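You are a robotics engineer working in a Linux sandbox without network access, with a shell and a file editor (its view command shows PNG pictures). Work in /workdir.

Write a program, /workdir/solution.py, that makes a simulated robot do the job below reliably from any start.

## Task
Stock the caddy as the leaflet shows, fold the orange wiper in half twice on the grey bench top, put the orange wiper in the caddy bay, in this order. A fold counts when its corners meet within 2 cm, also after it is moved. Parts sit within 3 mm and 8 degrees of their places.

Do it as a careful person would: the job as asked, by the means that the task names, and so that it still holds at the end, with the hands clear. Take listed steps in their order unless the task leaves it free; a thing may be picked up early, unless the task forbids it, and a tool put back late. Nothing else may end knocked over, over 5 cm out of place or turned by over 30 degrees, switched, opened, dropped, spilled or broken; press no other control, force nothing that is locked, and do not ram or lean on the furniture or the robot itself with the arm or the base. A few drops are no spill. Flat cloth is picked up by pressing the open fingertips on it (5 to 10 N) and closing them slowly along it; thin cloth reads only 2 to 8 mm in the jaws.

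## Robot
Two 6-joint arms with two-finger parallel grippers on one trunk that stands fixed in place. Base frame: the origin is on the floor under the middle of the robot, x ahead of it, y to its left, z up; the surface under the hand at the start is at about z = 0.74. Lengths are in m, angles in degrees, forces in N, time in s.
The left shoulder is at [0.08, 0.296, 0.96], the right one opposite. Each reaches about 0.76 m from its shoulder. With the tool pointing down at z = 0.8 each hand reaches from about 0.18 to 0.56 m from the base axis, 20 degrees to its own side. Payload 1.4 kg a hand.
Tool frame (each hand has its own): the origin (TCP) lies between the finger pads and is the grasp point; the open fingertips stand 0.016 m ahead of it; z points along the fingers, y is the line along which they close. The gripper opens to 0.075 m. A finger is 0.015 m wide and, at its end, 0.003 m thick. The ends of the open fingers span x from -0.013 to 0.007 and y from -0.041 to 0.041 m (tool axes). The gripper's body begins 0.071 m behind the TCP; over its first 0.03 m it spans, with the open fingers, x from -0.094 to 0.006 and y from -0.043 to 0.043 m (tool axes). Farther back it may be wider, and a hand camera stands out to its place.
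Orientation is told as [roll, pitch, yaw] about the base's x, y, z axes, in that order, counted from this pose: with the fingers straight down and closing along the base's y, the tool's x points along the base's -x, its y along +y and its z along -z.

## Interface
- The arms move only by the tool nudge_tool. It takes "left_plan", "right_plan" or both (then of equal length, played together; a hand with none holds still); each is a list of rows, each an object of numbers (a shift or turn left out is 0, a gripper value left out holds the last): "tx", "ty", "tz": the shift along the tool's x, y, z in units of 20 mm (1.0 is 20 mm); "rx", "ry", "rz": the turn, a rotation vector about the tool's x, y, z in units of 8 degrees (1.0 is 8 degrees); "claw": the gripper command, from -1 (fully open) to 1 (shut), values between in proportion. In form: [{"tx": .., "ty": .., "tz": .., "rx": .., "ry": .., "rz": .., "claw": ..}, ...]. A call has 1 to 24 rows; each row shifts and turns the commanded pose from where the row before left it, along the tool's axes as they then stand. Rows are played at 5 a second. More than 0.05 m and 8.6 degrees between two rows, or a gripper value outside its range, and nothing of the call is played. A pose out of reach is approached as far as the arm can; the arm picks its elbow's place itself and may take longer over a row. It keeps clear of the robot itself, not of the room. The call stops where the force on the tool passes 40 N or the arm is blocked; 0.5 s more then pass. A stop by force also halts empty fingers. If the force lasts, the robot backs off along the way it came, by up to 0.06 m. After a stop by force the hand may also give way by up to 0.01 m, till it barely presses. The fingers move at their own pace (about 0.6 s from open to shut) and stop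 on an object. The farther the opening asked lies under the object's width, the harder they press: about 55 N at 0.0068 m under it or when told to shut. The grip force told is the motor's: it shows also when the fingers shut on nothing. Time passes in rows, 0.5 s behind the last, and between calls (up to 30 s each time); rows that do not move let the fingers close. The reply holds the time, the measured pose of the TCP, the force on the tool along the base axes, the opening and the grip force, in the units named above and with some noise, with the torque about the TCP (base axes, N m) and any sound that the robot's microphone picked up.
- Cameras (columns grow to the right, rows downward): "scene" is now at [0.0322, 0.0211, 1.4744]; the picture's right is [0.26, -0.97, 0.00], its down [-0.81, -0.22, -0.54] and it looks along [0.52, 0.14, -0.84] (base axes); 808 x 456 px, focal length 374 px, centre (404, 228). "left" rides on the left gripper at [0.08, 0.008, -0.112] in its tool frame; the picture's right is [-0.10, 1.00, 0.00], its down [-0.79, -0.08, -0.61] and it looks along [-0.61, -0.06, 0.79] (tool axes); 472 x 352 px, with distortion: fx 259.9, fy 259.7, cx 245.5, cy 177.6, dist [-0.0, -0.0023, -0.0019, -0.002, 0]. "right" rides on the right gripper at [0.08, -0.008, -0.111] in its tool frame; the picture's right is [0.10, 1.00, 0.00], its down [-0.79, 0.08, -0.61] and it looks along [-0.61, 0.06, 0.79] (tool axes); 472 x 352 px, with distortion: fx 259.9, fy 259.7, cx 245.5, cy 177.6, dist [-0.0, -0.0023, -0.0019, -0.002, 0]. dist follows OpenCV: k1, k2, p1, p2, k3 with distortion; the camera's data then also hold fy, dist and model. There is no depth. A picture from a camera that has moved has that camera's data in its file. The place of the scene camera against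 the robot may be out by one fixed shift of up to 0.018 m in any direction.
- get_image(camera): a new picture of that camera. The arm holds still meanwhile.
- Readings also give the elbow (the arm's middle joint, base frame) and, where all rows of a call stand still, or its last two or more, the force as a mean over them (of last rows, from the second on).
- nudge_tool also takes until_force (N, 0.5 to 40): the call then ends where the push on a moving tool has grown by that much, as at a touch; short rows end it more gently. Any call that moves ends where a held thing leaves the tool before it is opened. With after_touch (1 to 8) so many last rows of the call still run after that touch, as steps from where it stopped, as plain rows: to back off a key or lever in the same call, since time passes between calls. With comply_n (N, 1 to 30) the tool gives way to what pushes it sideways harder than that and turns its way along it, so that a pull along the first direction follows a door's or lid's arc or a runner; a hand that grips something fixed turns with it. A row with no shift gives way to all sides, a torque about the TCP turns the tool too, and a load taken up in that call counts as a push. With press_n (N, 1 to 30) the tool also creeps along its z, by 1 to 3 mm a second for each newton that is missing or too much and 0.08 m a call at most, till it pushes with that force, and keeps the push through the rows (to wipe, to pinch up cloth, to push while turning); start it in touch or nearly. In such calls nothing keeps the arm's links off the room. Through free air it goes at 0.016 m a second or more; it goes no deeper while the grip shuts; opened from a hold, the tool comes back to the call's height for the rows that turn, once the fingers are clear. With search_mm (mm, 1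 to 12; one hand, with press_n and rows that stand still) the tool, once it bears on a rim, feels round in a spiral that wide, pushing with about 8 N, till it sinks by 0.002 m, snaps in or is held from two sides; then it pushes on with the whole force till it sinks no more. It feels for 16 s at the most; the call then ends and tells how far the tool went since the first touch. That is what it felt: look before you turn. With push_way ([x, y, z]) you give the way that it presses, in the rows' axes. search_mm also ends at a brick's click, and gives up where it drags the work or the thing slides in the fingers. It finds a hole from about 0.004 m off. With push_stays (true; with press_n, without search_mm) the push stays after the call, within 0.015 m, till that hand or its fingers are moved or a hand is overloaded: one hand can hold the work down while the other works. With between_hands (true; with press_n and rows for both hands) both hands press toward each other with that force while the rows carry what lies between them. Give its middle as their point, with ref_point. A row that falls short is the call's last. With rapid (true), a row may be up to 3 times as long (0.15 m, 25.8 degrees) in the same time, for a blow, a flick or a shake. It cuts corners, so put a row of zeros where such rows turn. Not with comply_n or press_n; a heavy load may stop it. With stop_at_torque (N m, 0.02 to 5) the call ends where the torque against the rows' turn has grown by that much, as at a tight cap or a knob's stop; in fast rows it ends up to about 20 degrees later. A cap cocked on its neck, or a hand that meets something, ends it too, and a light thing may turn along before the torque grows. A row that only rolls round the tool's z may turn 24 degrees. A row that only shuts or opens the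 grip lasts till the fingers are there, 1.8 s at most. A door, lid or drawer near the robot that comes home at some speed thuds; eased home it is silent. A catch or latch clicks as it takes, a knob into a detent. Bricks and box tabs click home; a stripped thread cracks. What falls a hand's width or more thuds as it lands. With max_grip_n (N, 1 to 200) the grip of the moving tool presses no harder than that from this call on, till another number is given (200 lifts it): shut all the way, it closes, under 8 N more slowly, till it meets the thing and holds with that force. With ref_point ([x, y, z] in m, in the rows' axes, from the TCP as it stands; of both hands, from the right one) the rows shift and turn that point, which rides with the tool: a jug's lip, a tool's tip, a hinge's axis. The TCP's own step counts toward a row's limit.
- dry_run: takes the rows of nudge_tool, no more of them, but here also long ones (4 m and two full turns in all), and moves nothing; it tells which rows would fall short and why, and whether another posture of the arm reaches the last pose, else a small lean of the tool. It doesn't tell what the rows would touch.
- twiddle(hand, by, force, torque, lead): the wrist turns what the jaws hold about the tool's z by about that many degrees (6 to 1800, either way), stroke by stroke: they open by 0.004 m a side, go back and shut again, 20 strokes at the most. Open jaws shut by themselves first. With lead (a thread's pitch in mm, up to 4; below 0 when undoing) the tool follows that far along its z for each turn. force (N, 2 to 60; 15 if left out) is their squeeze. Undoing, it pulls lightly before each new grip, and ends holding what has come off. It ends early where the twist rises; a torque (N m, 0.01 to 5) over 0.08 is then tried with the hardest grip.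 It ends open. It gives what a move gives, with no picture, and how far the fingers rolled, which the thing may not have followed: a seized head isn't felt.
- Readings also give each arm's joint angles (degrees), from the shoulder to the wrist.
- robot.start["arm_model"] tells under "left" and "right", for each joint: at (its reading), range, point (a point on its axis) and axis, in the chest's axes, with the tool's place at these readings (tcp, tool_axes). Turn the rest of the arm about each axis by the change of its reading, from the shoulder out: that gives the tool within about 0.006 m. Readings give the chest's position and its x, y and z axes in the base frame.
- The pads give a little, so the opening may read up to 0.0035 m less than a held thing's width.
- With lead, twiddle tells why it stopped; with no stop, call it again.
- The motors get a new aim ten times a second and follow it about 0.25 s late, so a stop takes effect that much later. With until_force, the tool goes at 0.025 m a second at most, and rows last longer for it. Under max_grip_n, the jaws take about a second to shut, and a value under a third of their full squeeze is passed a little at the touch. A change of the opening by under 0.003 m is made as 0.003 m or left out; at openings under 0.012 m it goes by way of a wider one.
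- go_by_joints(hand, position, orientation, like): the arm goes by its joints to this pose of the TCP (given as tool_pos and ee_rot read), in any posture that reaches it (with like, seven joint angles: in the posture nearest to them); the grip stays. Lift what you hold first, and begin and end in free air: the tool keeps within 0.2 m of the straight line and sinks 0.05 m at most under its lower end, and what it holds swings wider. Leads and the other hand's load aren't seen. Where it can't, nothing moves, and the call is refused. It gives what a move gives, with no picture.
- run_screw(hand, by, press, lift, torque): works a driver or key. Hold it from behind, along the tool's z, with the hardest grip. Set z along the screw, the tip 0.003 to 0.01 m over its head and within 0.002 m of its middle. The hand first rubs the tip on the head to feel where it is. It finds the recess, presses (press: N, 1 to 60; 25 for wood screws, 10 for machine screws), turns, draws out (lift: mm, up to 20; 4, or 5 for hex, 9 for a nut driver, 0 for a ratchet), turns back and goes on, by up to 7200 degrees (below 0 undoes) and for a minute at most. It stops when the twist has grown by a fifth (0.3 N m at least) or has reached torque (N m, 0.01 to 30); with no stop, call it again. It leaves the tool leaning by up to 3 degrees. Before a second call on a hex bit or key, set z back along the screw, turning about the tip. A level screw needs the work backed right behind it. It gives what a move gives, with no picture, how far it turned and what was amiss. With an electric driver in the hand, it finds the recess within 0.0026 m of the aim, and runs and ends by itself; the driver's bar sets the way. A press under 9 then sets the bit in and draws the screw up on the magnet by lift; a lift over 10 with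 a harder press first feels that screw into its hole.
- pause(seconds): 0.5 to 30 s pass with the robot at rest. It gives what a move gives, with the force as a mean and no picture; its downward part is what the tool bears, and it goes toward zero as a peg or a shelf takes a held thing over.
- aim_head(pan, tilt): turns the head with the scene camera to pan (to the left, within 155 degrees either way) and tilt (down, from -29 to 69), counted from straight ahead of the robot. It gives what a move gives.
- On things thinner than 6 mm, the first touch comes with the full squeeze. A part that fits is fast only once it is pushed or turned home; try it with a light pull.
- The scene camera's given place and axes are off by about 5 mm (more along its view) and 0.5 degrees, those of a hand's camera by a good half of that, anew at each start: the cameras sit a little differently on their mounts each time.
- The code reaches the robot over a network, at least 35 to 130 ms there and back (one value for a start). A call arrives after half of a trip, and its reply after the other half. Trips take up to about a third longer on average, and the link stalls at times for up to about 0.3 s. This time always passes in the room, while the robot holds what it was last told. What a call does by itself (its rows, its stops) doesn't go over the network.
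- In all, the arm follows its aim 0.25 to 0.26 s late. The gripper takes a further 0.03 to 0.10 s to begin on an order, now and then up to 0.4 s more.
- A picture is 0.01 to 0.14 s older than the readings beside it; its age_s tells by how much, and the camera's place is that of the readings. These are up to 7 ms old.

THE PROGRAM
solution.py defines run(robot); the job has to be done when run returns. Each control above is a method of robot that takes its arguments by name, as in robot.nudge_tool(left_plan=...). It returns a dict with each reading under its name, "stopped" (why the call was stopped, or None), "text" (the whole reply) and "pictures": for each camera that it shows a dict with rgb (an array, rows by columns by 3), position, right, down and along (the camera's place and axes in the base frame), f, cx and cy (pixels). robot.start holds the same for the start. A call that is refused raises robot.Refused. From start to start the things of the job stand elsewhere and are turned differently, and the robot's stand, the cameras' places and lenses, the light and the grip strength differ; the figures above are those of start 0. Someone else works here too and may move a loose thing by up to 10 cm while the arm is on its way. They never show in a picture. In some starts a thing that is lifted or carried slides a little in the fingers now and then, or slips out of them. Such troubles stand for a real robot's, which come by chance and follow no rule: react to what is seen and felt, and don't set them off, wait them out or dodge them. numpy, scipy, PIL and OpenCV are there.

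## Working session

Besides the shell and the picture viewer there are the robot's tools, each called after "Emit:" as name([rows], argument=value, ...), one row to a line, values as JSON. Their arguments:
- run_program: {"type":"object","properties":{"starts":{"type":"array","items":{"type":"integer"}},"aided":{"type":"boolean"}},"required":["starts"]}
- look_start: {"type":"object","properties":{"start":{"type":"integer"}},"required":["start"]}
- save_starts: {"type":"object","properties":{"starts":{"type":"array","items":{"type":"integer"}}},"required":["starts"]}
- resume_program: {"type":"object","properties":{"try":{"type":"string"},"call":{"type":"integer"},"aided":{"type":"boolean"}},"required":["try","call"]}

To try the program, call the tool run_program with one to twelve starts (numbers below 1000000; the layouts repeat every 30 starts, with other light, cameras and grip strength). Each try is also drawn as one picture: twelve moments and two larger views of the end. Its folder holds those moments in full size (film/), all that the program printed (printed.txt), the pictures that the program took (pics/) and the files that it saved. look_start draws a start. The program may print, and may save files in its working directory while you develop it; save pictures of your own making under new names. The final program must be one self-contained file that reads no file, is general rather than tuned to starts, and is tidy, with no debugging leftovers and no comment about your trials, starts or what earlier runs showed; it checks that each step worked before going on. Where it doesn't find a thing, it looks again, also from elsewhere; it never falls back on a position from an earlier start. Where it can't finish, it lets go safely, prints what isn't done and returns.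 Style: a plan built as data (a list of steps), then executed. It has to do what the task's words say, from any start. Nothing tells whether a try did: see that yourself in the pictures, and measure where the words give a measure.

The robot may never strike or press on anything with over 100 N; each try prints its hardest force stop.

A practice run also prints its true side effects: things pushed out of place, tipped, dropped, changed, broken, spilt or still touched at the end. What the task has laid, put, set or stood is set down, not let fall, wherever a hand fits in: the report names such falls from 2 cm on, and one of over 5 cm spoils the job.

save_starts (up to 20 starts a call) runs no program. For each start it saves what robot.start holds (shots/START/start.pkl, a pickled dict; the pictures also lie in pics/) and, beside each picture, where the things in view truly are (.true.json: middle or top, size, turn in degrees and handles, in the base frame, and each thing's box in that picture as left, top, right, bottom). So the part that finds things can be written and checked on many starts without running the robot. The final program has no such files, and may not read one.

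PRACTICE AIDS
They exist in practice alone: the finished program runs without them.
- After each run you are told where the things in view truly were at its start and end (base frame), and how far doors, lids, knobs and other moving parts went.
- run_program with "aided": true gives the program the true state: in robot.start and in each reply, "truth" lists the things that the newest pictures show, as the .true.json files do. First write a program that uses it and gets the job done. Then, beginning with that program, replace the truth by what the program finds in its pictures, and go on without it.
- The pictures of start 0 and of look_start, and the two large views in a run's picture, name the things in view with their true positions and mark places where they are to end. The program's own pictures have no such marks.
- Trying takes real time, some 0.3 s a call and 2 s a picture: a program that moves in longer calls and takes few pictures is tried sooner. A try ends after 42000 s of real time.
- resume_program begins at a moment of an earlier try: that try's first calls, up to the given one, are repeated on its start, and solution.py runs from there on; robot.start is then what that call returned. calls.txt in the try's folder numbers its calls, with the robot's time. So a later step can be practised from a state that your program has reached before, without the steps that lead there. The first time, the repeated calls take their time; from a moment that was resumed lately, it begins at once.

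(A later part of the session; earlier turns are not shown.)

View /workdir/view/v.png

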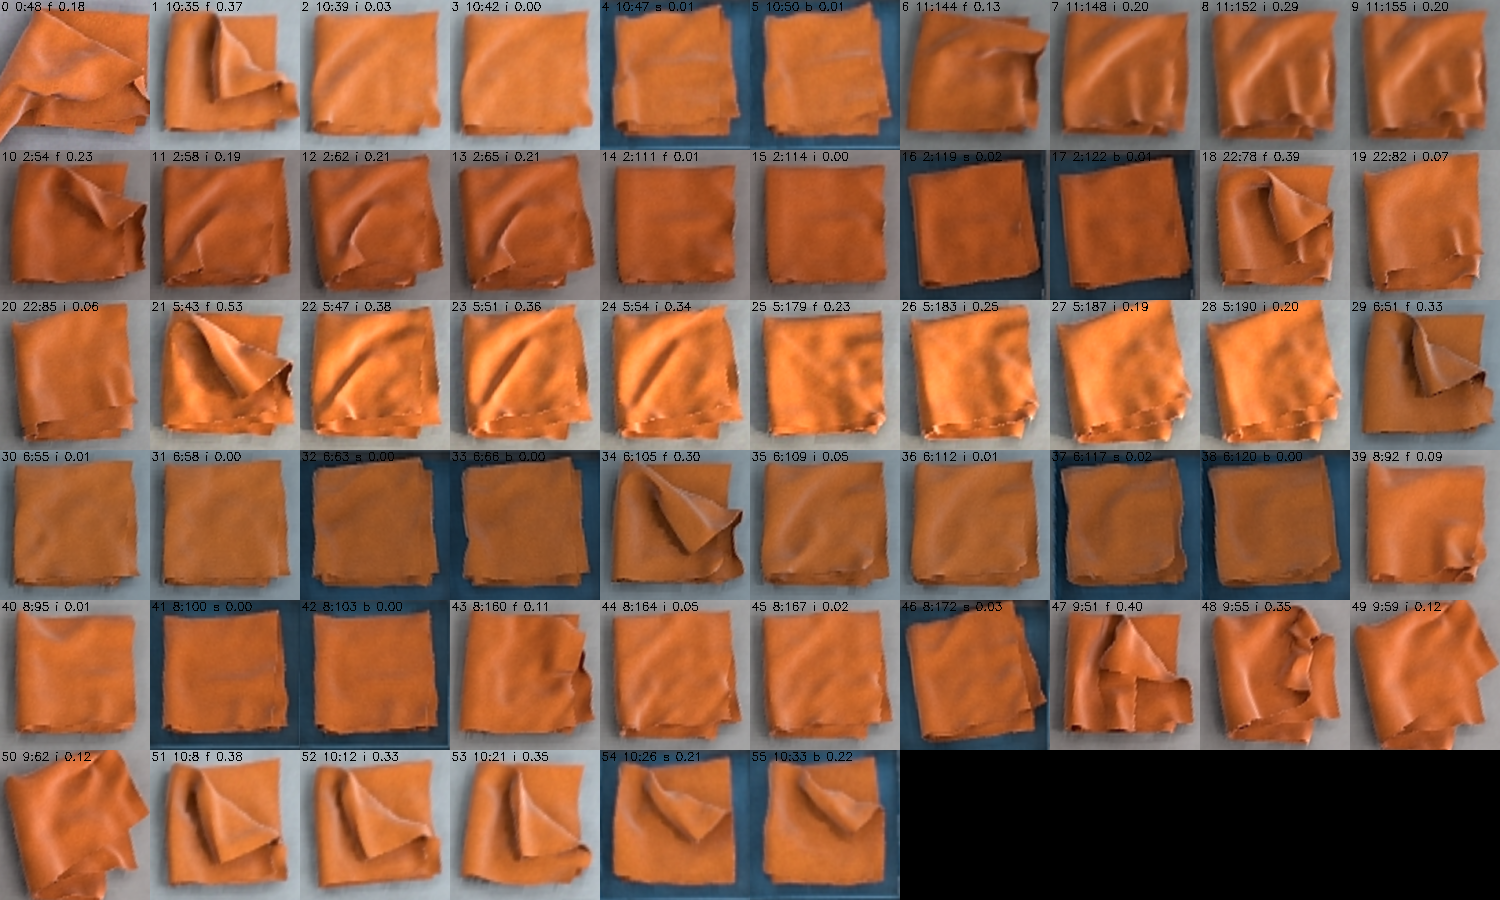

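```bash
cd /workdir/dev; cat > fl2.py <<'E'
import pickle,numpy as np
from scipy import ndimage as N
D=pickle.load(open('fl.pkl','rb')); flap={1,10,18,21,29,34,47,51,52,53,54,55}; skip={0,48,49,50}
def meas(name,f):
    a=[(f(np.log(d[3][...,0]+20),d[4]),k) for k,d in enumerate(D) if k not in skip]
    p=sorted(x for x in a if x[1] in flap); n=sorted((x for x in a if x[1] not in flap),reverse=True)
    print(name,'flap',[(round(float(v),3),k) for v,k in p[:4]],'none',[(round(float(v),3),k) for v,k in n[:6]])
X=np.arange(D[0][4].shape[0])[:,None]*np.ones(D[0][4].shape[1])-95
def reg(d,m=0.02,x=-25):
    X=np.arange(d.shape[0])[:,None]-95; return (d>m)&(X>x)
for t in (0.017,0.025,0.035,0.05): meas(f'grad{t}',lambda s,d:(N.gaussian_gradient_magnitude(s,1.5)[reg(d)]>t).mean())
def sharp(s,a,b): return np.hypot(*[N.gaussian_filter(s,a,order=o)-N.gaussian_filter(s,b,order=o) for o in((1,0),(0,1))])
for a,b in((1,2),(1,3),(0.8,1.6)):
  for q in (95,98): meas(f'sharp{a},{b},{q}',lambda s,d:100*np.percentile(sharp(s,a,b)[reg(d,0.025)],q))
  meas(f'ratio{a},{b}',lambda s,d:np.percentile(sharp(s,a,b)[reg(d,0.025)],97)/np.percentile(sharp(s,a,b)[reg(d,0.025)],40))
E
python3 fl2.py
```

```text
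grad0.017 flap [(0.295, 54), (0.309, 55), (0.313, 10), (0.325, 34)] none [(0.375, 22), (0.358, 23), (0.347, 24), (0.277, 8), (0.233, 25), (0.219, 26)]
grad0.025 flap [(0.166, 10), (0.18, 55), (0.187, 54), (0.206, 34)] none [(0.226, 22), (0.206, 23), (0.202, 24), (0.123, 12), (0.112, 13), (0.097, 8)]
grad0.035 flap [(0.065, 10), (0.07, 55), (0.095, 54), (0.139, 34)] none [(0.139, 23), (0.137, 24), (0.135, 22), (0.063, 12), (0.059, 13), (0.035, 11)]
grad0.05 flap [(0.017, 55), (0.019, 54), (0.03, 10), (0.073, 21)] none [(0.088, 23), (0.077, 22), (0.076, 24), (0.027, 12), (0.024, 13), (0.019, 11)]
sharp1,2,95 flap [(0.954, 55), (1.033, 54), (1.273, 51), (1.36, 10)] none [(1.303, 23), (1.256, 22), (1.187, 12), (0.96, 13), (0.846, 24), (0.703, 11)]
sharp1,2,98 flap [(1.351, 55), (1.382, 54), (1.815, 51), (1.942, 52)] none [(2.439, 12), (2.068, 23), (2.012, 13), (2.008, 22), (1.23, 11), (1.216, 24)]
ratio1,2 flap [(6.493, 54), (6.56, 55), (8.325, 10), (8.506, 51)] none [(11.392, 12), (9.078, 13), (8.347, 23), (8.176, 22), (5.703, 11), (5.234, 24)]
sharp1,3,95 flap [(1.618, 55), (1.756, 54), (2.163, 10), (2.266, 51)] none [(2.174, 23), (2.133, 22), (2.066, 12), (1.716, 13), (1.678, 24), (1.213, 11)]
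sharp1,3,98 flap [(2.299, 55), (2.35, 54), (3.109, 51), (3.164, 1)] none [(4.013, 12), (3.71, 23), (3.268, 13), (3.262, 22), (2.329, 24), (2.029, 11)]
ratio1,3 flap [(6.707, 54), (6.896, 55), (8.641, 10), (8.681, 1)] none [(11.61, 12), (9.713, 13), (8.573, 23), (8.193, 22), (6.328, 24), (6.017, 11)]
sharp0.8,1.6,95 flap [(0.828, 55), (0.906, 54), (1.125, 51), (1.195, 52)] none [(1.123, 23), (1.113, 22), (0.965, 12), (0.783, 13), (0.708, 24), (0.649, 11)]
sharp0.8,1.6,98 flap [(1.145, 55), (1.198, 54), (1.622, 51), (1.668, 52)] none [(2.182, 12), (1.81, 13), (1.799, 22), (1.758, 23), (1.128, 11), (0.988, 24)]
ratio0.8,1.6 flap [(6.655, 55), (6.93, 54), (8.497, 10), (8.511, 51)] none [(10.38, 12), (8.377, 13), (8.361, 22), (8.344, 23), (5.357, 11), (4.911, 24)]
```

```bash
cd /workdir/dev; cat > fa.py <<'E'
import sys,re,glob,numpy as np,cv2,pickle
from lib import *
import lib; lib.dbg=lambda *a:None
from multiprocessing import Pool
items=[]
for R in sorted(glob.glob('../runs/211_*')):
    t=open(R+'/log.txt').read()
    for m in re.finditer(r'# spread ([\d.]+) view (\d+)',t):
        if float(m[1])<0.86*0.292**2: continue
        rs=re.findall(r'RESULT (\w+) (\w+)',t[m.end():])[:3]
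        if rs and rs[0][0] in('drawback','turnover','unfold','reopen') and 'closed' not in t[m.end():t.index('RESULT',m.end())]: items.append((R,int(m[2]),rs))
def f(it):
    R,n,rs=it; v=load_view(glob.glob(f'{R}/v{n:03d}_*.pkl')[0]); o=Outline(v); far=rs[0][0]=='drawback'
    ch=Chart(o.middle[:2]-0.18,o.middle[:2]+0.18,0.002); im=np.clip(v.sample(v.project(ch.points(WIPER_Z)))*1.1,0,255).astype(np.uint8)[::-1,::-1,::-1].copy(); im=cv2.resize(im,(180,180))
    o.frame,o.corners; cal=pickle.load(open(glob.glob(R+'/s*_cal.pkl')[0],'rb')); o.view=None; o.seen=o.mask=None
    return R[17:],n,rs,far,o,im,np.array(v.truth['orange wiper']['own_corners']),cal['caddy']
D=Pool(2).map(f,items); pickle.dump(D,open('fa.pkl','wb')); ims=[]
for k,(R,n,rs,far,o,im,c,_) in enumerate(D):
    res='' if rs[0][1]=='False' else 'A'+''.join(r[1][0] for r in rs[1:] if r[0] in('fold1','iron1'))
    cv2.putText(im,f"{k} {R}:{n} {rs[0][0][0]} {o.area/0.292**2:.2f} {res}",(1,10),0,0.42,(0,0,0)); ims.append(im)
cols=9
while len(ims)%cols: ims.append(ims[0]*0)
cv2.imwrite('../view/v.png',np.vstack([np.hstack(ims[i:i+cols]) for i in range(0,len(ims),cols)])); print(len(D))
E
time python3 fa.py
```

```text
48
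real	0m5.184s
user	0m9.129s
sys	0m0.753s
```

View /workdir/view/v.png

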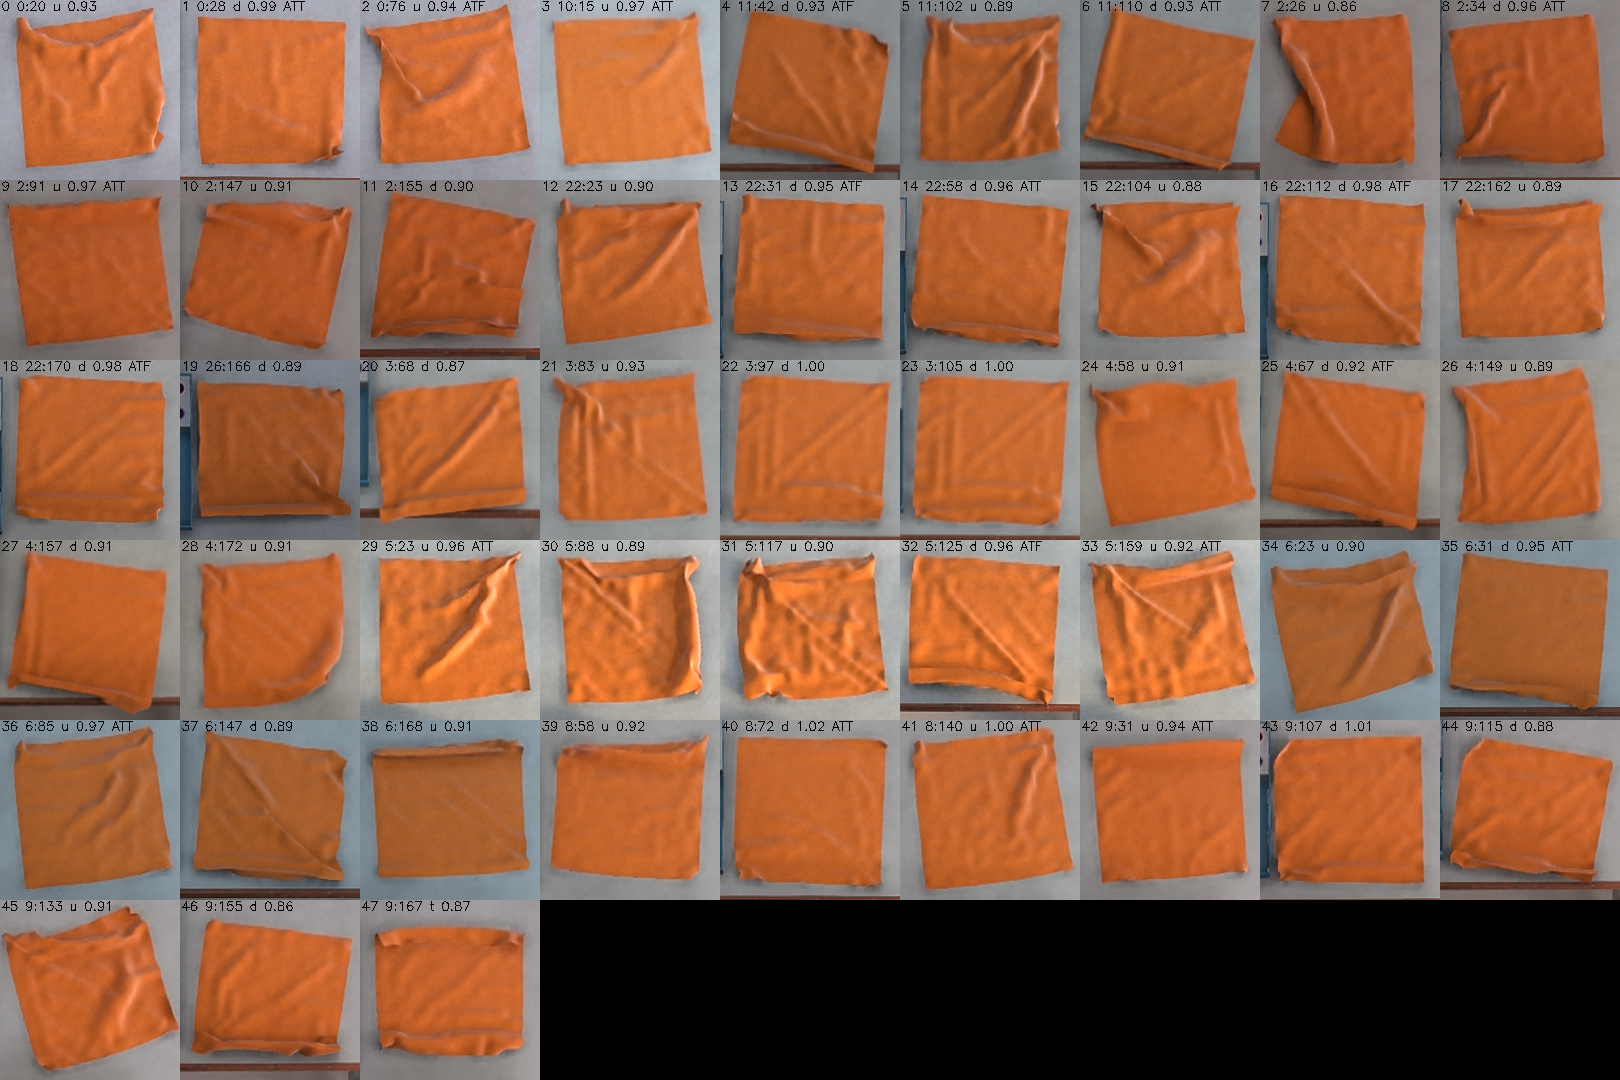

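```bash
cd /workdir/dev; cat > fa2.py <<'E'
import pickle,numpy as np
from lib import *
import lib; lib.dbg=lambda *a:None
for k,(R,n,rs,far,o,im,c,caddy) in enumerate(pickle.load(open('fa.pkl','rb'))):
    res='' if rs[0][1]=='False' else 'A'+''.join(r[1][0] for r in rs[1:] if r[0] in('fold1','iron1'))
    h=Hem.near(o,0 if far else 180); hem=Hem({a:h.corners[other(a)] for a in SIDE},True) if far else h
    off=(o.points[o.sure]-hem.middle)@np.c_[hem.along,hem.inward]; al,inw=off[off[:,1]<0.168].T
    dev=np.minimum(WIPER_SIDE/2-np.abs(al),inw); corner=(inw<0.045)&(np.abs(al)>0.1)
    room=dev_room(caddy); mid=ends_on(o,Hem({a:p+0.145*hem.inward for a,p in hem.corners.items()}))
    hs,cost=best_holds(room,{a:middle_pleats(mid,a) for a in SIDE})
    err=[(c[np.linalg.norm(c-p,axis=1).argmin()]-p)@hem.inward for p in hem.corners.values()]
    old=smooth_hem(o,far,0.168,0.05); eo=old and [(c[np.linalg.norm(c-p,axis=1).argmin()]-p)@hem.inward for p in old.corners.values()]
    print(k,rs[0][0][0],f'{res:4s} a{o.area/0.292**2:.2f} len{1e3*(hem.length-0.292):.0f} dev{1e3*np.abs(dev[~corner]).max():.0f} c{1e3*np.abs(dev[corner]).max():.0f} cost{cost:.0f} hd{heading_of(hem.along)+90:.0f} err',fmt(err),old and fmt(eo))
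E
time python3 fa2.py
```

```text
0 u      a0.93 len-13 dev15 c15 cost2 hd7 err (9,41) (4,22)
1 d ATT  a0.99 len6 dev3 c3 cost4 hd-2 err (-4,-6) (-4,-7)
2 u ATF  a0.94 len9 dev10 c5 cost2 hd5 err (11,16) (7,10)
3 u ATT  a0.97 len4 dev5 c5 cost4 hd5 err (0,2) (-2,-3)
4 d ATF  a0.93 len-2 dev8 c14 cost5 hd-11 err (5,27) (4,7)
5 u      a0.89 len-11 dev23 c14 cost3 hd3 err (10,16) (3,4)
6 d ATT  a0.93 len1 dev5 c7 cost5 hd-13 err (-5,-7) (1,-4)
7 u      a0.86 len-26 dev41 c19 cost6 hd-3 err (37,4) (4,-8)
8 d ATT  a0.96 len5 dev7 c4 cost2 hd6 err (2,6) (-2,5)
9 u ATT  a0.97 len4 dev5 c4 cost2 hd7 err (4,2) (2,-2)
10 u      a0.91 len3 dev7 c9 cost200 hd-15 err (13,7) (4,-1)
11 d      a0.90 len2 dev9 c4 cost4 hd-11 err (4,6) (5,3)
12 u      a0.90 len1 dev12 c6 cost2 hd9 err (6,5) (3,4)
13 d ATF  a0.95 len-6 dev3 c6 cost3 hd-3 err (-3,-6) (2,-6)
14 d ATT  a0.96 len1 dev3 c2 cost3 hd-5 err (0,1) (2,-2)
15 u      a0.88 len3 dev9 c15 cost8 hd1 err (12,7) (-7,3)
16 d ATF  a0.98 len2 dev10 c5 cost3 hd-5 err (-1,-5) (-4,-4)
17 u      a0.89 len-2 dev3 c9 cost5 hd3 err (5,10) (0,2)
18 d ATF  a0.98 len-0 dev6 c7 cost3 hd-3 err (-0,-4) (-8,-4)
19 d      a0.89 len4 dev8 c5 cost4 hd-3 err (3,9) (2,2)
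20 d      a0.87 len-2 dev8 c11 cost2 hd6 err (17,-1) (5,2)
21 u      a0.93 len8 dev6 c10 cost4 hd3 err (21,6) None
22 d      a1.00 len4 dev6 c10 cost5 hd-4 err (25,-2) None
23 d      a1.00 len5 dev4 c9 cost4 hd-4 err (25,-2) None
24 u      a0.91 len10 dev7 c11 cost2 hd11 err (5,6) (2,3)
25 d ATF  a0.92 len-5 dev9 c5 cost5 hd-9 err (-4,3) (1,2)
26 u      a0.89 len-6 dev30 c11 cost3 hd6 err (14,9) (3,3)
27 d      a0.91 len-12 dev8 c8 cost4 hd-8 err (3,-2) (4,2)
28 u      a0.91 len-20 dev35 c27 cost2 hd9 err (14,68) None
29 u ATT  a0.96 len11 dev10 c6 cost2 hd6 err (11,7) (5,3)
30 u      a0.89 len-20 dev15 c13 cost3 hd5 err (10,6) (5,-4)
31 u      a0.90 len-4 dev19 c11 cost4 hd1 err (0,14) (8,1)
32 d ATF  a0.96 len13733 dev6862 c6862 cost200 hd-7 err (11,277) (3,-5)
33 u ATT  a0.92 len6 dev6 c10 cost2 hd9 err (21,8) (18,3)
34 u      a0.90 len-3 dev16 c8 cost3 hd17 err (11,8) (5,2)
35 d ATT  a0.95 len3 dev7 c4 cost5 hd-7 err (-4,-4) (-0,-3)
36 u ATT  a0.97 len6 dev6 c5 cost3 hd8 err (8,6) (5,1)
37 d      a0.89 len-11 dev13 c11 cost6 hd-8 err (-4,21) (-2,11)
38 u      a0.91 len4 dev4 c8 cost6 hd3 err (8,7) (4,2)
39 u      a0.92 len4 dev5 c9 cost7 hd-5 err (7,19) None
40 d ATT  a1.02 len8 dev8 c5 cost4 hd-1 err (-3,22) (-4,18)
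41 u ATT  a1.00 len6 dev4 c6 cost2 hd8 err (7,6) (3,1)
42 u ATT  a0.94 len0 dev3 c3 cost3 hd4 err (0,-1) (1,-4)
43 d      a1.01 len5 dev5 c18 cost2 hd2 err (24,4) (26,3)
44 d      a0.88 len6 dev4 c17 cost3 hd-9 err (24,6) (24,4)
45 u      a0.91 len-1 dev5 c13 cost2 hd17 err (15,3) None
46 d      a0.86 len6 dev3 c5 cost3 hd-7 err (-1,2) (1,-0)
47 t      a0.87 len-3 dev13 c17 cost6 hd-3 err (1,27) (-9,4)
real	0m4.919s
user	0m5.054s
sys	0m0.064s
```

```bash
cd /workdir/dev; cat > fa3.py <<'E'
import pickle,numpy as np
from lib import *
import lib; lib.dbg=lambda *a:None
D=pickle.load(open('fa.pkl','rb')); E={True:[],False:[]}
for k,(R,n,rs,far,o,im,c,caddy) in enumerate(D):
    h=Hem.near(o,0 if far else 180); hem=Hem({a:h.corners[other(a)] for a in SIDE},True) if far else h
    err=[(c[np.linalg.norm(c-p,axis=1).argmin()]-p)@hem.inward-(corner_offsets(o,hem,a,0.05)[0] or 0) for a,p in hem.corners.items()]
    E[far].append(fmt(err))
print(*E[True]); print(*E[False])
o=D[32][4]; print(o.frame, cv2.minAreaRect(o.points[:, :2].astype(np.float32)))
E
time python3 fa3.py; python3 f7.py 211 | cut -c1-150
```

```text
(-4,-7) (5,25) (-3,-5) (1,6) (4,5) (-3,-6) (0,1) (-2,-5) (0,-4) (2,7) (17,-0) (24,-1) (23,-2) (-4,3) (4,-1) (5,277) (-3,-3) (-4,21) (-3,22) (25,3) (24,5) (-1,1)
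(8,38) (9,13) (-1,0) (7,13) (31,0) (3,1) (10,4) (4,5) (9,4) (2,6) (17,4) (3,5) (11,6) (11,56) (8,4) (7,2) (-2,9) (19,6) (8,5) (6,3) (6,6) (5,17) (5,5) (-1,-3) (11,-0) (-5,16)
[[  0.2392  -0.5532   0.742 ]
 [ -1.1221 -13.9107   0.742 ]
 [  0.5553   0.0137   0.742 ]
 [  0.2476   0.0226   0.742 ]] ((0.3838651776313782, -0.24396240711212158), (0.5315209031105042, 0.3024279475212097), 86.60188293457031)
0 28 d pinch L 142 153 R 111 156 drop L 118 136 R 118 123 dy 4 5 o 0.0022 0.0018 hd -2 -2 hem -1 L (9,0,3) R (2,7,17)
0 76 u pinch L 142 130 R 140 150 drop L 131 131 R 112 131 dy -9 -16 o 0.0025 0.0022 hd 6 6 hem 6 L (-8,-15,3) R (9,-7,15)
10 15 u pinch L 148 144 R 151 130 drop L 132 132 R 130 133 dy -9 -1 o 0.002 0.0022 hd 4 5 hem 5 L (0,-8,2) R (-2,0,7)
11 42 d pinch L 105 147 R 104 139 drop L 132 130 R 105 130 dy -18 -35 o 0.0024 0.002 hd -15 0 hem -16 L (-3,-21,2) R (36,-23,0)
11 110 d pinch L 123 150 R 109 153 drop L 138 138 R 113 137 dy -6 18 o 0.0022 0.002 hd -13 -12 hem -12 L (-9,-7,6) R (20,22,0)
2 34 d pinch L 120 148 R 141 143 drop L 116 135 R 125 131 dy 7 12 o 0.0023 0.0022 hd 7 7 hem 5 L (9,2,6) R (0,12,-5)
2 91 u pinch L 145 138 R 149 96 drop L 131 134 R 133 122 dy -10 -13 o 0.002 0.0022 hd 7 7 hem 6 L (-6,-9,-2) R (-13,-14,5)
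22 31 d pinch L 116 147 R 117 155 drop L 134 136 R 107 134 dy -5 -8 o 0.0023 0.0068 hd -5 -5 hem -3 L (-5,-9,-5) R (22,-9,4)
22 58 d pinch L 123 149 R 131 149 drop L 137 137 R 131 133 dy -8 -3 o 0.0023 0.0023 hd -7 -7 hem -6 L (-4,-18,22) R (-3,-2,0)
22 112 d pinch L 129 153 R 133 154 drop L 129 136 R 100 127 dy -26 -17 o 0.0023 0.0023 hd -4 -4 hem -4 L (-7,-31,15) R (11,-14,8)
22 170 d pinch L 121 157 R 123 150 drop L 119 148 R 110 145 dy 0 7 o 0.0023 0.0023 hd -2 -2 hem -3 L (26,-3,-5) R (31,8,1)
4 67 d pinch L 94 148 R 118 143 drop L 128 136 R 108 134 dy -19 -23 o 0.0022 0.0018 hd -9 -10 hem -10 L (-1,-22,4) R (24,-24,-18)
5 23 u pinch L 142 152 R 147 138 drop L 139 136 R 136 135 dy -1 1 o 0.0021 0.0024 hd 5 5 hem 5 L (-14,0,-5) R (-3,1,6)
5 125 d pinch L 92 145 R 138 152 drop L 130 133 R 111 142 dy -8 -25 o 0.0024 0.0021 hd -3 -5 hem -2 L (-7,-23,3) R (28,-22,3)
5 159 u pinch L 128 146 R 149 106 drop L 119 131 R 131 121 dy -21 -10 o 0.0021 0.0021 hd 10 10 hem 7 L (7,-23,11) R (-10,-9,-11)
6 31 d pinch L 115 150 R 123 149 drop L 135 136 R 128 134 dy 1 7 o 0.0022 0.0022 hd -8 -7 hem -7 L (-4,-4,0) R (4,7,2)
6 85 u pinch L 143 147 R 145 145 drop L 120 127 R 137 137 dy 19 4 o 0.0021 0.0022 hd 9 9 hem 8 L (-13,15,-4) R (-6,4,4)
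8 72 d pinch L 136 152 R 146 129 drop L 129 132 R 128 116 dy -7 -2 o 0.0021 0.0021 hd -1 -1 hem -5 L (0,-8,8) R (1,2,14)
8 140 u pinch L 145 147 R 146 145 drop L 129 130 R 128 130 dy 10 0 o 0.0023 0.0021 hd 9 9 hem 8 L (-4,5,5) R (-4,1,0)
9 31 u pinch L 149 123 R 149 104 drop L 139 137 R 135 133 dy -1 4 o 0.0022 0.0022 hd 5 5 hem 4 L (-7,-3,0) R (-3,3,0)
real	0m0.469s
user	0m0.615s
sys	0m0.036s
```

```bash
cd /workdir/dev; cat > fa4.py <<'E'
import glob,numpy as np,cv2
from lib import *
v=load_view(glob.glob('../runs/211_start5/v125_*.pkl')[0]); o=Outline(v)
red, green, blue = np.moveaxis(v.smooth + 5, -1, 0)
orange = (red > 2.0 * blue) & (red > 1.45 * green) & (green > 1.27 * blue); core = ndimage.binary_opening(orange, np.ones((4, 4)))
im=np.clip(v.rgb,0,255).astype(np.uint8)[...,::-1]; c=(wiper_cover(v)*255).astype(np.uint8); m=np.dstack([c,c,c]); m[core]=(0,0,255)
cv2.imwrite('../view/v.png',np.vstack([im[200:400,380:],m[200:400,380:]]))
lab,n=ndimage.label(core)
for k in range(1,n+1): print((lab==k).sum(),np.median(red[lab==k]/blue[lab==k]),np.median(red[lab==k]/green[lab==k]),np.percentile(green[lab==k]/blue[lab==k],[1,5,50]),np.median(red[lab==k]))
E
python3 fa4.py
```

```text
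40 2.7995424 1.9476295 [1.2724 1.2802 1.4238] 61.474125
8809 4.0453787 1.8674622 [1.4309 1.724  2.1659] 202.15973
152 4.2217026 1.6581774 [1.508  1.7538 2.5126] 190.68004
23 3.0362103 2.1840909 [1.2926 1.297  1.4686] 43.608196
16 2.9865766 1.9709389 [1.3018 1.3116 1.4902] 41.667328
16 3.2077444 2.0670123 [1.2941 1.2975 1.4856] 37.88616
35 3.1754494 2.1496058 [1.2779 1.2962 1.4685] 46.196754
277 2.442287 1.7850813 [1.2736 1.2815 1.3686] 124.13
48 2.236463 1.7048172 [1.2817 1.2826 1.3176] 99.83439
16 2.2939546 1.7358673 [1.2752 1.2884 1.3265] 137.62929
28 2.1663628 1.6650448 [1.2733 1.2762 1.3015] 144.52652
44 2.126158 1.6409364 [1.2709 1.2713 1.3031] 140.75287
16 2.098177 1.6353841 [1.2737 1.277  1.3001] 148.36716
```

View /workdir/view/v.png

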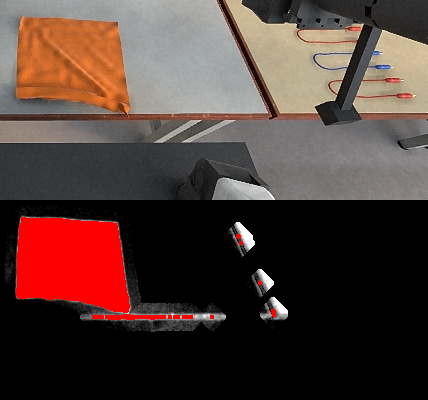

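```bash
cd /workdir/dev; cp -r src src_bak213; cp lib.py lib_old.py; python3 - <<'E'
from ed import *
sub(W,'''    core = ndimage.binary_opening(orange, np.ones((4, 4)))
    if core.sum() < 250:
        raise Trouble("the wiper is not seen")
''','''    core, tint = ndimage.binary_opening(orange, np.ones((4, 4))), green / blue - 1
    if core.sum() < 250:
        raise Trouble("the wiper is not seen")
    core = ndimage.binary_opening(core & (tint > 0.35 * np.median(tint[core])), np.ones((4, 4)))
''')
between(W,'''    @cached_property
    def creased''','''    @cached_property
    def corners''','''    @cached_property
    def has_flap(self):
        """Whether the far part of the folded cloth shows the sharp edge of a ply that is turned back."""
        places = WIPER_CHART.points(self.middle[2])
        shade = np.log(self.view.sample(self.view.project(places))[..., 0] + 20)
        steps = np.hypot(*(ndimage.gaussian_filter(shade, 1, order) - ndimage.gaussian_filter(shade, 2, order) for order in ((1, 0), (0, 1))))
        inner = (self.depth > min(0.025, self.depth.max() / 2)) & (places[..., 0] > self.middle[0] - 0.025)
        dbg('ST flap', round(100 * float(np.percentile(steps[inner], 95)), 2))  #dbg
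        return np.percentile(steps[inner], 95) > 0.0078

''')
sub(F,'CREASED = 0.09\n','')
between(F,'def smooth_stack','def corners_meet','''def smooth_stack(rig, room, outline):
    """Roll out the far corner if it has lagged behind in the second fold, and smooth the near one."""
    if outline.has_flap:
        far = Hem.near(top_outline(room, outline), 0)
        diagonal = unit(far.ways("left").sum(0))
        for end in (0.085, 0.045, 0.008):
            stroke(rig, room, {"right": [stroke_to(far.corners["left"] + end * diagonal, diagonal)]})
        outline = look_over(rig, room)
    smooth_corners(rig, room, outline)


''')
sub(F,'facing=None, cost=0, rise=0.0012):','facing=None, cost=0):')
sub(F,'facing, cost, rise, weight=5.0)','facing, cost, rise=0.0012, weight=5.0)')
E
grep -n "diagonal\|0.085" src_bak211/66_folding.py; python3 build.py; cat > wc.py <<'E'
import glob,numpy as np,random,lib,lib_old
from multiprocessing import Pool
fs=sorted(glob.glob('../runs/211_*/v*.pkl')); random.seed(1); fs=random.sample(fs,260)+glob.glob('../runs/211_start5/v125_*')
def f(x):
    v=lib.load_view(x)
    try: a=lib_old.wiper_cover(v)>0.5
    except Exception: return 0,0,x
    b=lib.wiper_cover(v)>0.5; F=lambda m:lib.ndimage.binary_fill_holes(lib.largest_patch(m))
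    a,b=F(a),F(b); return round((a^b).sum()/a.sum(),3),a.sum(),x[8:]
r=sorted(Pool(2).map(f,fs),reverse=True); print(*r[:8],sep='\n')
E
time python3 wc.py
```

```text
17:INTO_BAY = [(-0.24, 0.075), (-0.16, 0.085), (-0.08, 0.085), (-0.015, 0.06), (0.027, 0.035), (0.048, 0.012)]
313:        diagonal = unit(far.ways("left").sum(0))
314:        for end in (0.085, 0.045, 0.005):
315:            stroke(rig, room, {"right": [stroke_to(far.corners["left"] + end * diagonal, diagonal)]})
(np.float64(0.077), np.int64(9619), '211_start5/v125_scene.pkl')
(np.float64(0.017), np.int64(3238), '211_start9/v076_scene.pkl')
(np.float64(0.01), np.int64(19244), '211_start5/v106_left.pkl')
(np.float64(0.01), np.int64(5030), '211_start4/v117_scene.pkl')
(np.float64(0.01), np.int64(4272), '211_start2/v087_scene.pkl')
(np.float64(0.009), np.int64(60465), '211_start4/v027_right.pkl')
(np.float64(0.009), np.int64(9777), '211_start4/v085_scene.pkl')
(np.float64(0.008), np.int64(58737), '211_start26/v054_right.pkl')
real	0m6.112s
user	0m10.836s
sys	0m0.673s
```

```bash
cd /workdir/dev; python3 - <<'E'
from ed import *
between(F,'def smooth_hem','def gather','''def hem_flaw(outline, hem, depth):
    """By how much a hem departs from its full length, or the outline for a depth behind it from the open cloth's."""
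    offsets = (outline.points[outline.sure] - hem.middle) @ np.c_[hem.along, hem.inward]
    along, inward = offsets[offsets[:, 1] < depth].T
    return np.abs(np.r_[hem.length - WIPER_SIDE, np.minimum(WIPER_SIDE / 2 - np.abs(along), inward)]).max()


def near_hem(outline):
    """The near hem, if it runs straight between two of the cloth's own corners."""
    for left, right in permutations(outline.corners, 2):
        hem = Hem({"left": left.point, "right": right.point})
        if hem.along[1] < -0.75 and max(left.blunt, right.blunt, hem_flaw(outline, hem, 0.04)) < 0.03:
            return hem


''')
between(F,'def middle_line','def lies_halved','''def middle_line(room, outline):
    """The line across the middle of the open cloth, measured from the hem that trailed, and the holds for its ends; or None."""
    hem = Hem.near(outline, room.trailed)
    if room.trailed == 0:
        hem = Hem({hand: hem.corners[other(hand)] for hand in SIDE}, mirrored=True)
    dbg('hem', room.trailed, round(hem_flaw(outline, hem, HALF_SIDE + 0.02), 3), round(outline.area / WIPER_SIDE**2, 2))  #dbg
    if hem_flaw(outline, hem, HALF_SIDE + 0.02) < 0.018:
        middle = ends_on(outline, Hem({hand: corner + TO_MIDDLE[room.trailed] * hem.inward for hand, corner in hem.corners.items()}))
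        holds = hem_holds(room, middle, middle_pleats)
        return holds and (middle, holds)


def lies_flat(rig, room, outline):
    """Whether the cloth lies open and square, where the hands can take it."""
    return bool(room.trailed is not None and outline.area > 0.885 * WIPER_SIDE**2 and middle_line(room, outline))


''')
sub(F,'TAUT = 0.003\n','TAUT = 0.003\n# How far the pinches for the first fold lie from the far hem, or from the near one.\nTO_MIDDLE = {0: 0.142, 180: 0.152}\n')
sub(S,'near_hem(outline, 0.03)','near_hem(outline)')
E
python3 build.py; python3 pl.py 'iron2|bay' 211 212
```

```text
(no output)
```

View /workdir/view/v.png

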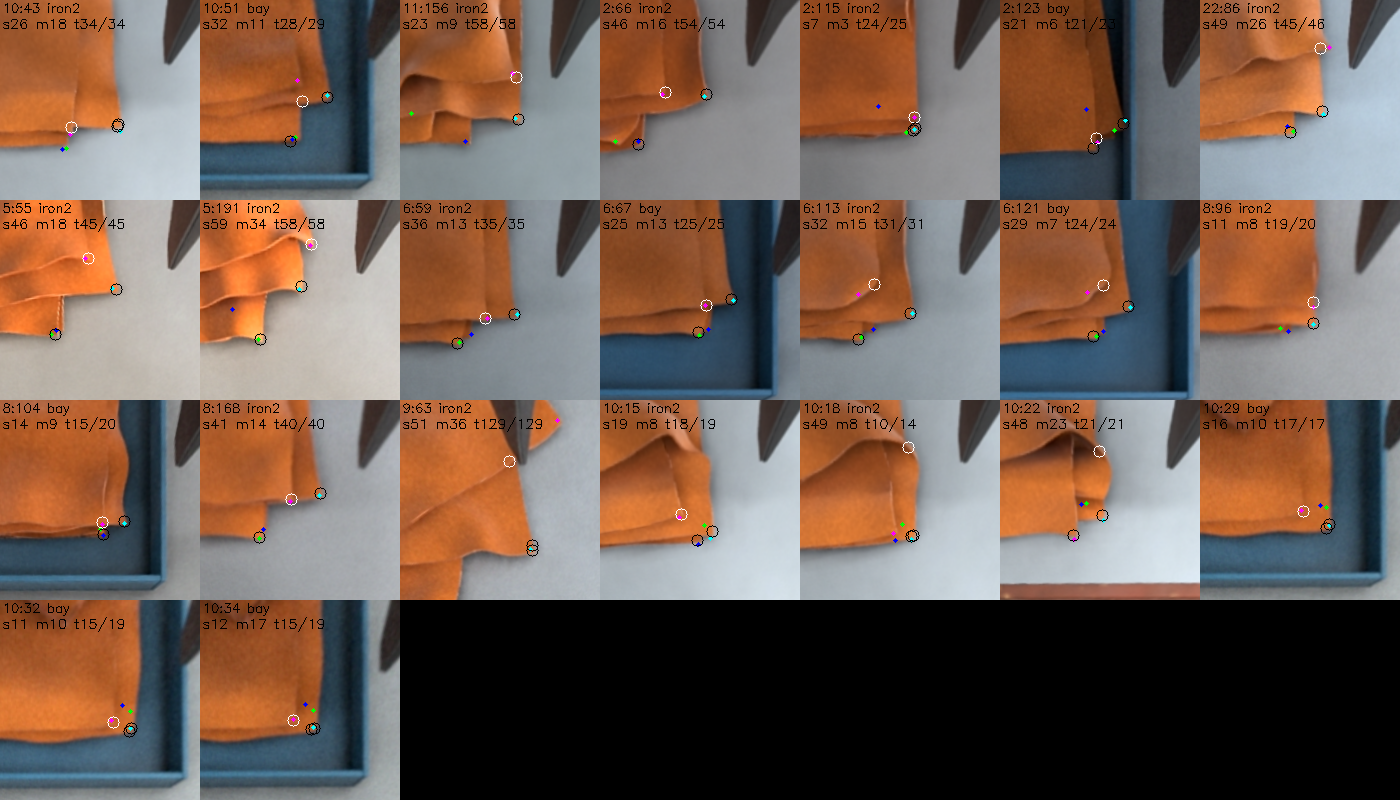

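```bash
cd /workdir/dev; python3 - <<'E'
from ed import *
sub(F,'return corners_meet(rig, room, outline, 0.025) and lies_stacked(rig, room, outline, 0.025)','return corners_meet(rig, room, outline, 0.019) and lies_stacked(rig, room, outline, 0.025) and not outline.has_flap')
sub(F,'if stays_behind(rig.look("right"), edge):','if rig.arms["right"].opening > TWO_PLIES or stays_behind(rig.look("right"), edge):')
sub(F,'the fingers did not catch both plies','the fingers did not catch both plies cleanly')
sub(H,'''the most with one ply, the most with any cloth.
EMPTY, THINNEST, ONE_PLY, THICKEST = 0.0002, 0.0008, 0.0031, 0.018''','''the most with one ply, with two and with any cloth.
EMPTY, THINNEST, ONE_PLY, TWO_PLIES, THICKEST = 0.0002, 0.0008, 0.0031, 0.0062, 0.018''')
E
grep -ah "TROUBLE" ../runs/211_*/log.txt | sed 's/^\[[^]]*\] //' | sort | uniq -c | sort -rn; for s in 3 4 5; do grep -a -B5 "out of reach" ../runs/211_start$s/log.txt | cut -c1-170; done | head -50; cat src/40_room.py
```

```text
      3 TROUBLE spread a move was cut short (out of reach)
      2 TROUBLE spread the hands cannot take the wiper where it lies
      2 TROUBLE fold2 the fingers did not catch both plies
      1 TROUBLE spread the wiper slipped out of the fingers
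      1 TROUBLE spread the fingers did not catch the wiper
[3873s c617 t1159.4] closed [0.0024, 0.0028]
[3873s c617 t1159.4] track left 11 12.0
[3874s c617 t1159.4] track right 11 2.8
[3921s c620 t1166.7] wiper hanging [[0.659, -0.047, 0.789], [0.642, -0.036, 1.042], [0.636, -0.327, 1.033], [0.651, -0.318, 0.802]] 0.09 1.057 sides [0.271 0.254 0.291 0.
[3976s c625 t1176.2] touch {'left': (array([ 1.2, -5.7,  2.8]), array([ 1.2, -6.3,  7.2])), 'right': (array([0.2, 4.6, 1. ]), array([0.5, 6.2, 6.9]))}
[4012s c630 t1185.3] TROUBLE spread a move was cut short (out of reach)
[851s c147 t267.3] closed [0.0022, 0.0022]
[852s c147 t267.3] track left 11 9.2
[853s c147 t267.3] track right 11 2.4
[887s c149 t273.9] wiper hanging [[0.578, -0.305, 0.778], [0.589, -0.034, 0.782], [0.58, -0.028, 1.054], [0.588, -0.318, 1.042]] 0.08 1.054 sides [0.265 0.271 0.272 0.29 
[938s c154 t283.4] touch {'left': (array([ 0.4, -8.5,  1.8]), array([-0.7, -5.7,  2.6])), 'right': (array([1.2, 4.4, 2.3]), array([-0.6,  9. , 11.3]))}
[964s c159 t292.6] TROUBLE spread a move was cut short (out of reach)
[2275s c363 t650.4] track right 11 2.4
[2302s c365 t656.6] wiper hanging [[0.589, 0.006, 0.778], [0.597, -0.004, 1.043], [0.586, -0.267, 1.045], [0.579, -0.279, 0.773]] 0.11 1.058 sides [0.285 0.265 0.263 0.27
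[2302s c365 t656.6] ST hang L (-11,-263,2) R (-10,-285,-5)
[2352s c370 t666.2] touch {'left': (array([-0.1, -5.2,  3.1]), array([-1.2, -5.8,  5.7])), 'right': (array([-2.4,  3.5,  0.7]), array([-0.3,  5.6,  5.4]))}
[2354s c372 t666.2] ST down L (-18,-270,-8) R (11,-296,-7)
[2374s c375 t675.4] TROUBLE spread a move was cut short (out of reach)
# ---------------------------------------------------------------- keeping clear

# Balls along an arm: shares of shoulder, elbow and the two wrist points, and the radius.
ARM_BALLS = np.array([(0, 1 - s, s, 0, 0.045) for s in np.linspace(0, 1.06, 6)] + [(0, 0, 0.3, 0.7, 0.042)])
WRIST_MOTOR = 0.055, 0.03
TRUNK = (-0.3, -0.44, 0.825), (0.166, 0.44, 0.94)
# The leaflet's frame stands in the middle of its lower edge and leans back with it.
LEAFLET_LEAN, LEAFLET_BOX = 35.0, ((0, -0.215, -0.02), (0.3, 0.215, 0.33))
TWEAKS = np.array(list(product(range(-70, 71, 10), range(-70, 71, 10), (-30, 0, 30))), float)


def other(hand):
    return "left" if hand == "right" else "right"


def box_distance(points, low, high):
    outside = np.maximum(np.subtract(low, points), points - high)
    return np.linalg.norm(np.maximum(outside, 0), axis=-1) + np.minimum(outside.max(-1), 0)


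def arm_balls(hand, points, axes, opening):
    """Middles and radii of balls that fill hand and arm at these tool points and axes."""
    balls = hand_balls(hand, opening)
    joints = arm_points(hand, solve_arm(hand, points, axes)[0])
    root, _, first, second = np.moveaxis(joints, -2, 0)
    motor = second + WRIST_MOTOR[0] * unit(np.cross(second - first, np.cross(UP, root - arm_root(hand))))
    middles = [points[..., None, :] + balls[:, :3] @ np.swapaxes(axes, -1, -2), ARM_BALLS[:, :4] @ joints, motor[..., None, :]]
    return np.concatenate(middles, -2), np.r_[balls[:, 3], ARM_BALLS[:, 4], WRIST_MOTOR[1]]


def balls_at(hand, pose, opening=0.04):
    return arm_balls(hand, pose[:3, 3], pose[:3, :3], opening)


def balls_apart(balls, others):
    """The least gap between an arm in many postures and the other one, with the berth that the robot keeps."""
    (middles, radii), (other_middles, other_radii) = balls, others
    berth = np.select([radii > 0.04, radii > 0.025], [0.02, 0.008])
    gaps = (cdist(middles.reshape(-1, 3), other_middles) - other_radii - berth).min(1)
    return (gaps.reshape(middles.shape[:-1]) - radii - berth).min(-1)


@dataclass
class Room:
    """The arms, and what stands on and around the bench."""

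    arms: dict
    caddy: np.ndarray
    front: float
    wall: float
    leaflet: np.ndarray
    parts: dict = field(default_factory=dict)
    held: Part = None
    last_hold: np.ndarray = field(default_factory=lambda: at_height(arm_root(PART_HAND) + 0.15 * level(0), BENCH_Z))
    just_surveyed: bool = True
    troubled: bool = False
    wiper: "Outline" = None
    goes: list = field(default_factory=list)
    trailed: float = None

    def shift_caddy(self, caddy):
        self.caddy = caddy
        self.parts |= {kind: replace(part, foot=kind.seat(caddy).foot) for kind, part in self.parts.items() if part.seated}

    def floor(self, points):
        """The height of what lies under points: the bench, the bay's floor or the rest of the caddy."""
        local = carry(np.linalg.inv(self.caddy), points)[..., :2]
        in_bay, on_caddy = (np.abs(local - BAY_MIDDLE[:2]) < BAY_HALF).all(-1), (np.abs(local) < CADDY_HALF).all(-1)
        return np.select([in_bay, on_caddy], [BAY_Z, DECK_Z], BENCH_Z)

    def distance(self, points, but=None):
        """How far points are from everything other than the bench top."""
        local = carry(np.linalg.inv(self.caddy), points)
        outer = box_distance(local, np.r_[-CADDY_HALF, 0], np.r_[CADDY_HALF, RIM_Z])
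        bay = box_distance(local - BAY_MIDDLE, (-BAY_HALF, -BAY_HALF, 0), (BAY_HALF, BAY_HALF, 2))
        gaps = [np.maximum(outer, -bay), self.wall - points[..., 1], box_distance(points, *TRUNK),
                box_distance(carry(np.linalg.inv(self.leaflet), points), *LEAFLET_BOX)]
        return np.min(gaps + [part.distance(points) for kind, part in self.parts.items() if kind != but], 0)

    def clearance(self, balls, but=None):
        """The least gap that balls leave; the fingers' small ones may come down to the bench."""
        middles, radii = balls
        above = np.where(radii > 0.0075, middles[..., 2] - BENCH_Z, np.inf)
        return (np.minimum(self.distance(middles, but), above) - radii).min(-1)


def crowding(gaps, wanted):
    """A cost that is nothing at the wanted gap and steep toward no gap."""
    return 30 * (np.maximum(wanted - gaps, 0) / wanted) ** 2 + 300 * (gaps < 0.15 * wanted)


def plan_track(room, hand, wishes, others, opening, free_end, berth, stiffness):
    """Poses that keep the wished fingertip places, turned as little as reach and clearance need.

    The first wish is where the hand is; others lists the other arm's balls at each wish.
    stiffness tells how much a turn about each of the base's axes counts.
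    """
    arm, balls = room.arms[hand], [balls_at(hand, wish, opening) for wish in wishes[1:]]
    if (all(arm.reaches(wish[:3, 3], wish[:3, :3], 0.012 + 0.016 * free_end) for wish in wishes[1:])
            and min(map(room.clearance, balls)) > 0.02 + berth and min(map(balls_apart, balls, others[1:])) > 0.035 + 2 * berth):
        return wishes[1:]
    turns = Rotation.from_rotvec(TWEAKS, degrees=True).as_matrix()
    changes = cdist(TWEAKS, TWEAKS, "sqeuclidean") / 20**2
    sizes = TWEAKS**2 @ stiffness / 35**2
    total, layers = np.where(sizes > 0, np.inf, 0), []
    for wish, beside in zip(wishes[1:], others[1:]):
        axes = turns @ wish[:3, :3]
        points = tip_of(wish) - tip_in(axes)
        fits, spare = arm.reaches(points, axes), arm.leeway(points, axes)[0]
        costs = sizes + 2000 + 5000 * np.maximum(0.012 - spare, 0)
        if fits.any():
            balls = arm_balls(hand, points[fits], axes[fits], opening)
            costs[fits] = (sizes[fits] + crowding(room.clearance(balls), 0.02 + berth)
                           + crowding(balls_apart(balls, beside) - 0.01, 0.025 + 2 * berth))
        through = total[:, None] + changes
        layers.append((through.argmin(0), points, axes))
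        total = through.min(0) + costs
    choice, track = (total + 300 * np.maximum(0.028 - spare, 0)).argmin() if free_end else sizes.argmin(), []
    dbg('track', hand, len(wishes), round(total[choice], 1))  #dbg
    for before, points, axes in reversed(layers):
        track.insert(0, pose_of(points[choice], axes[choice]))
        choice = before[choice]
    return track


def plan_tracks(rig, room, wishes, jaws, *how):
    """Tracks for one hand or both through equally many wished poses."""
    count = len(next(iter(wishes.values())))
    tracks = {hand: [arm.pose] + list(wishes.get(hand, [arm.pose] * count)) for hand, arm in rig.arms.items()}
    for hand in wishes:
        beside = [balls_at(other(hand), pose) for pose in tracks[other(hand)]]
        widest = max(rig.arms[hand].opening, jaws.get(hand, 0))
        tracks[hand][1:] = plan_track(room, hand, tracks[hand], beside, widest, *how)
    balls = {hand: [balls_at(hand, pose, rig.arms[hand].opening) for pose in track] for hand, track in tracks.items()}
    for gaps in [list(map(balls_apart, *balls.values()))] + [list(map(room.clearance, balls[hand])) for hand in wishes]:
        if min(gaps) < min(gaps[0] - 0.003, 0.0):
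            dbg('gaps', np.round(gaps, 3))  #dbg
            raise Trouble("there is no free way for the arms")
    return {hand: tracks[hand][1:] for hand in wishes}


def follow(rig, room, wishes, free_end=True, stiffness=(1, 1, 1), **options):
    """Take hands through wished poses; where the robot refuses a posture, go on with a wider berth."""
    for berth in (0.0, 0.015, 0.03):
        tracks = plan_tracks(rig, room, wishes, options.get("jaws", {}), free_end, berth, stiffness)
        stopped = rig.move(tracks, **options)
        if stopped != "out of reach":
            break
        done = np.argmin(sum(cdist([tip_of(pose) for pose in way], [tip_of(rig.arms[hand].pose)])
                             for hand, way in wishes.items()))
        wishes = {hand: way[done:] for hand, way in wishes.items()}
    if stopped or max(gap(rig.arms[hand].pose, track[-1])[0] for hand, track in tracks.items()) > 0.045:
        raise Trouble(f"a move was cut short ({stopped or 'out of reach'})")


def heading_for(hand, pose):
    """The tool's heading if it were stood upright, counted from the way that its arm points."""
    x, z = pose[:3, 0], pose[:3, 2]
    radial = heading_of(pose[:3, 3] - arm_root(hand))
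    return radial + wrapped(heading_of(-x - x[2] / (1 - z[2]) * (z - UP)) - radial)


def turning(hand, start, end, share):
    """Axes part of the way between two poses, going round by the side that the wrist allows."""
    first, last = heading_for(hand, start), heading_for(hand, end)
    untwisted = blend(start @ turn_about_z(first), end @ turn_about_z(last), share)
    return (untwisted @ turn_about_z(-first - share * (last - first)))[:3, :3]


def tip_in(axes):
    """The point between the fingertips' rear edges, at the height of their lowest point, from the TCP."""
    return axes @ (FINGER_END + [0.007, 0, 0]) - UP * 0.015 * np.maximum(axes[..., 2:, 0], 0)


def tip_of(pose):
    return pose[:3, 3] + tip_in(pose[:3, :3])


def at_tip(tip, axes):
    return pose_of(tip - tip_in(axes), axes)


def arch(hand, start, end, height, count=8):
    """Wished poses that rise to a height, cross over and come down."""
    first, last = tip_of(start), tip_of(end)
    tops = [at_height(tip, max(tip[2], height)) for tip in (first, last)]
    shares = np.linspace(0, 1, count - 1)
    return [at_tip(tops[0] + share * (tops[1] - tops[0]), turning(hand, start, end, share)) for share in shares] + [end]


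def travel(rig, room, goals, height=BENCH_Z + 0.13, **options):
    """Take hands to poses: over an arch of a height, or directly where they are close by."""
    gaps = np.array([gap(rig.arms[hand].pose, goal) for hand, goal in goals.items()])
    close_by = (gaps < (0.06, 50)).all()
    ways = {hand: arch(hand, rig.arms[hand].pose, goal, 0 if close_by else height, 3 if close_by else 8) for hand, goal in goals.items()}
    follow(rig, room, ways, free_end=False, **options)
```

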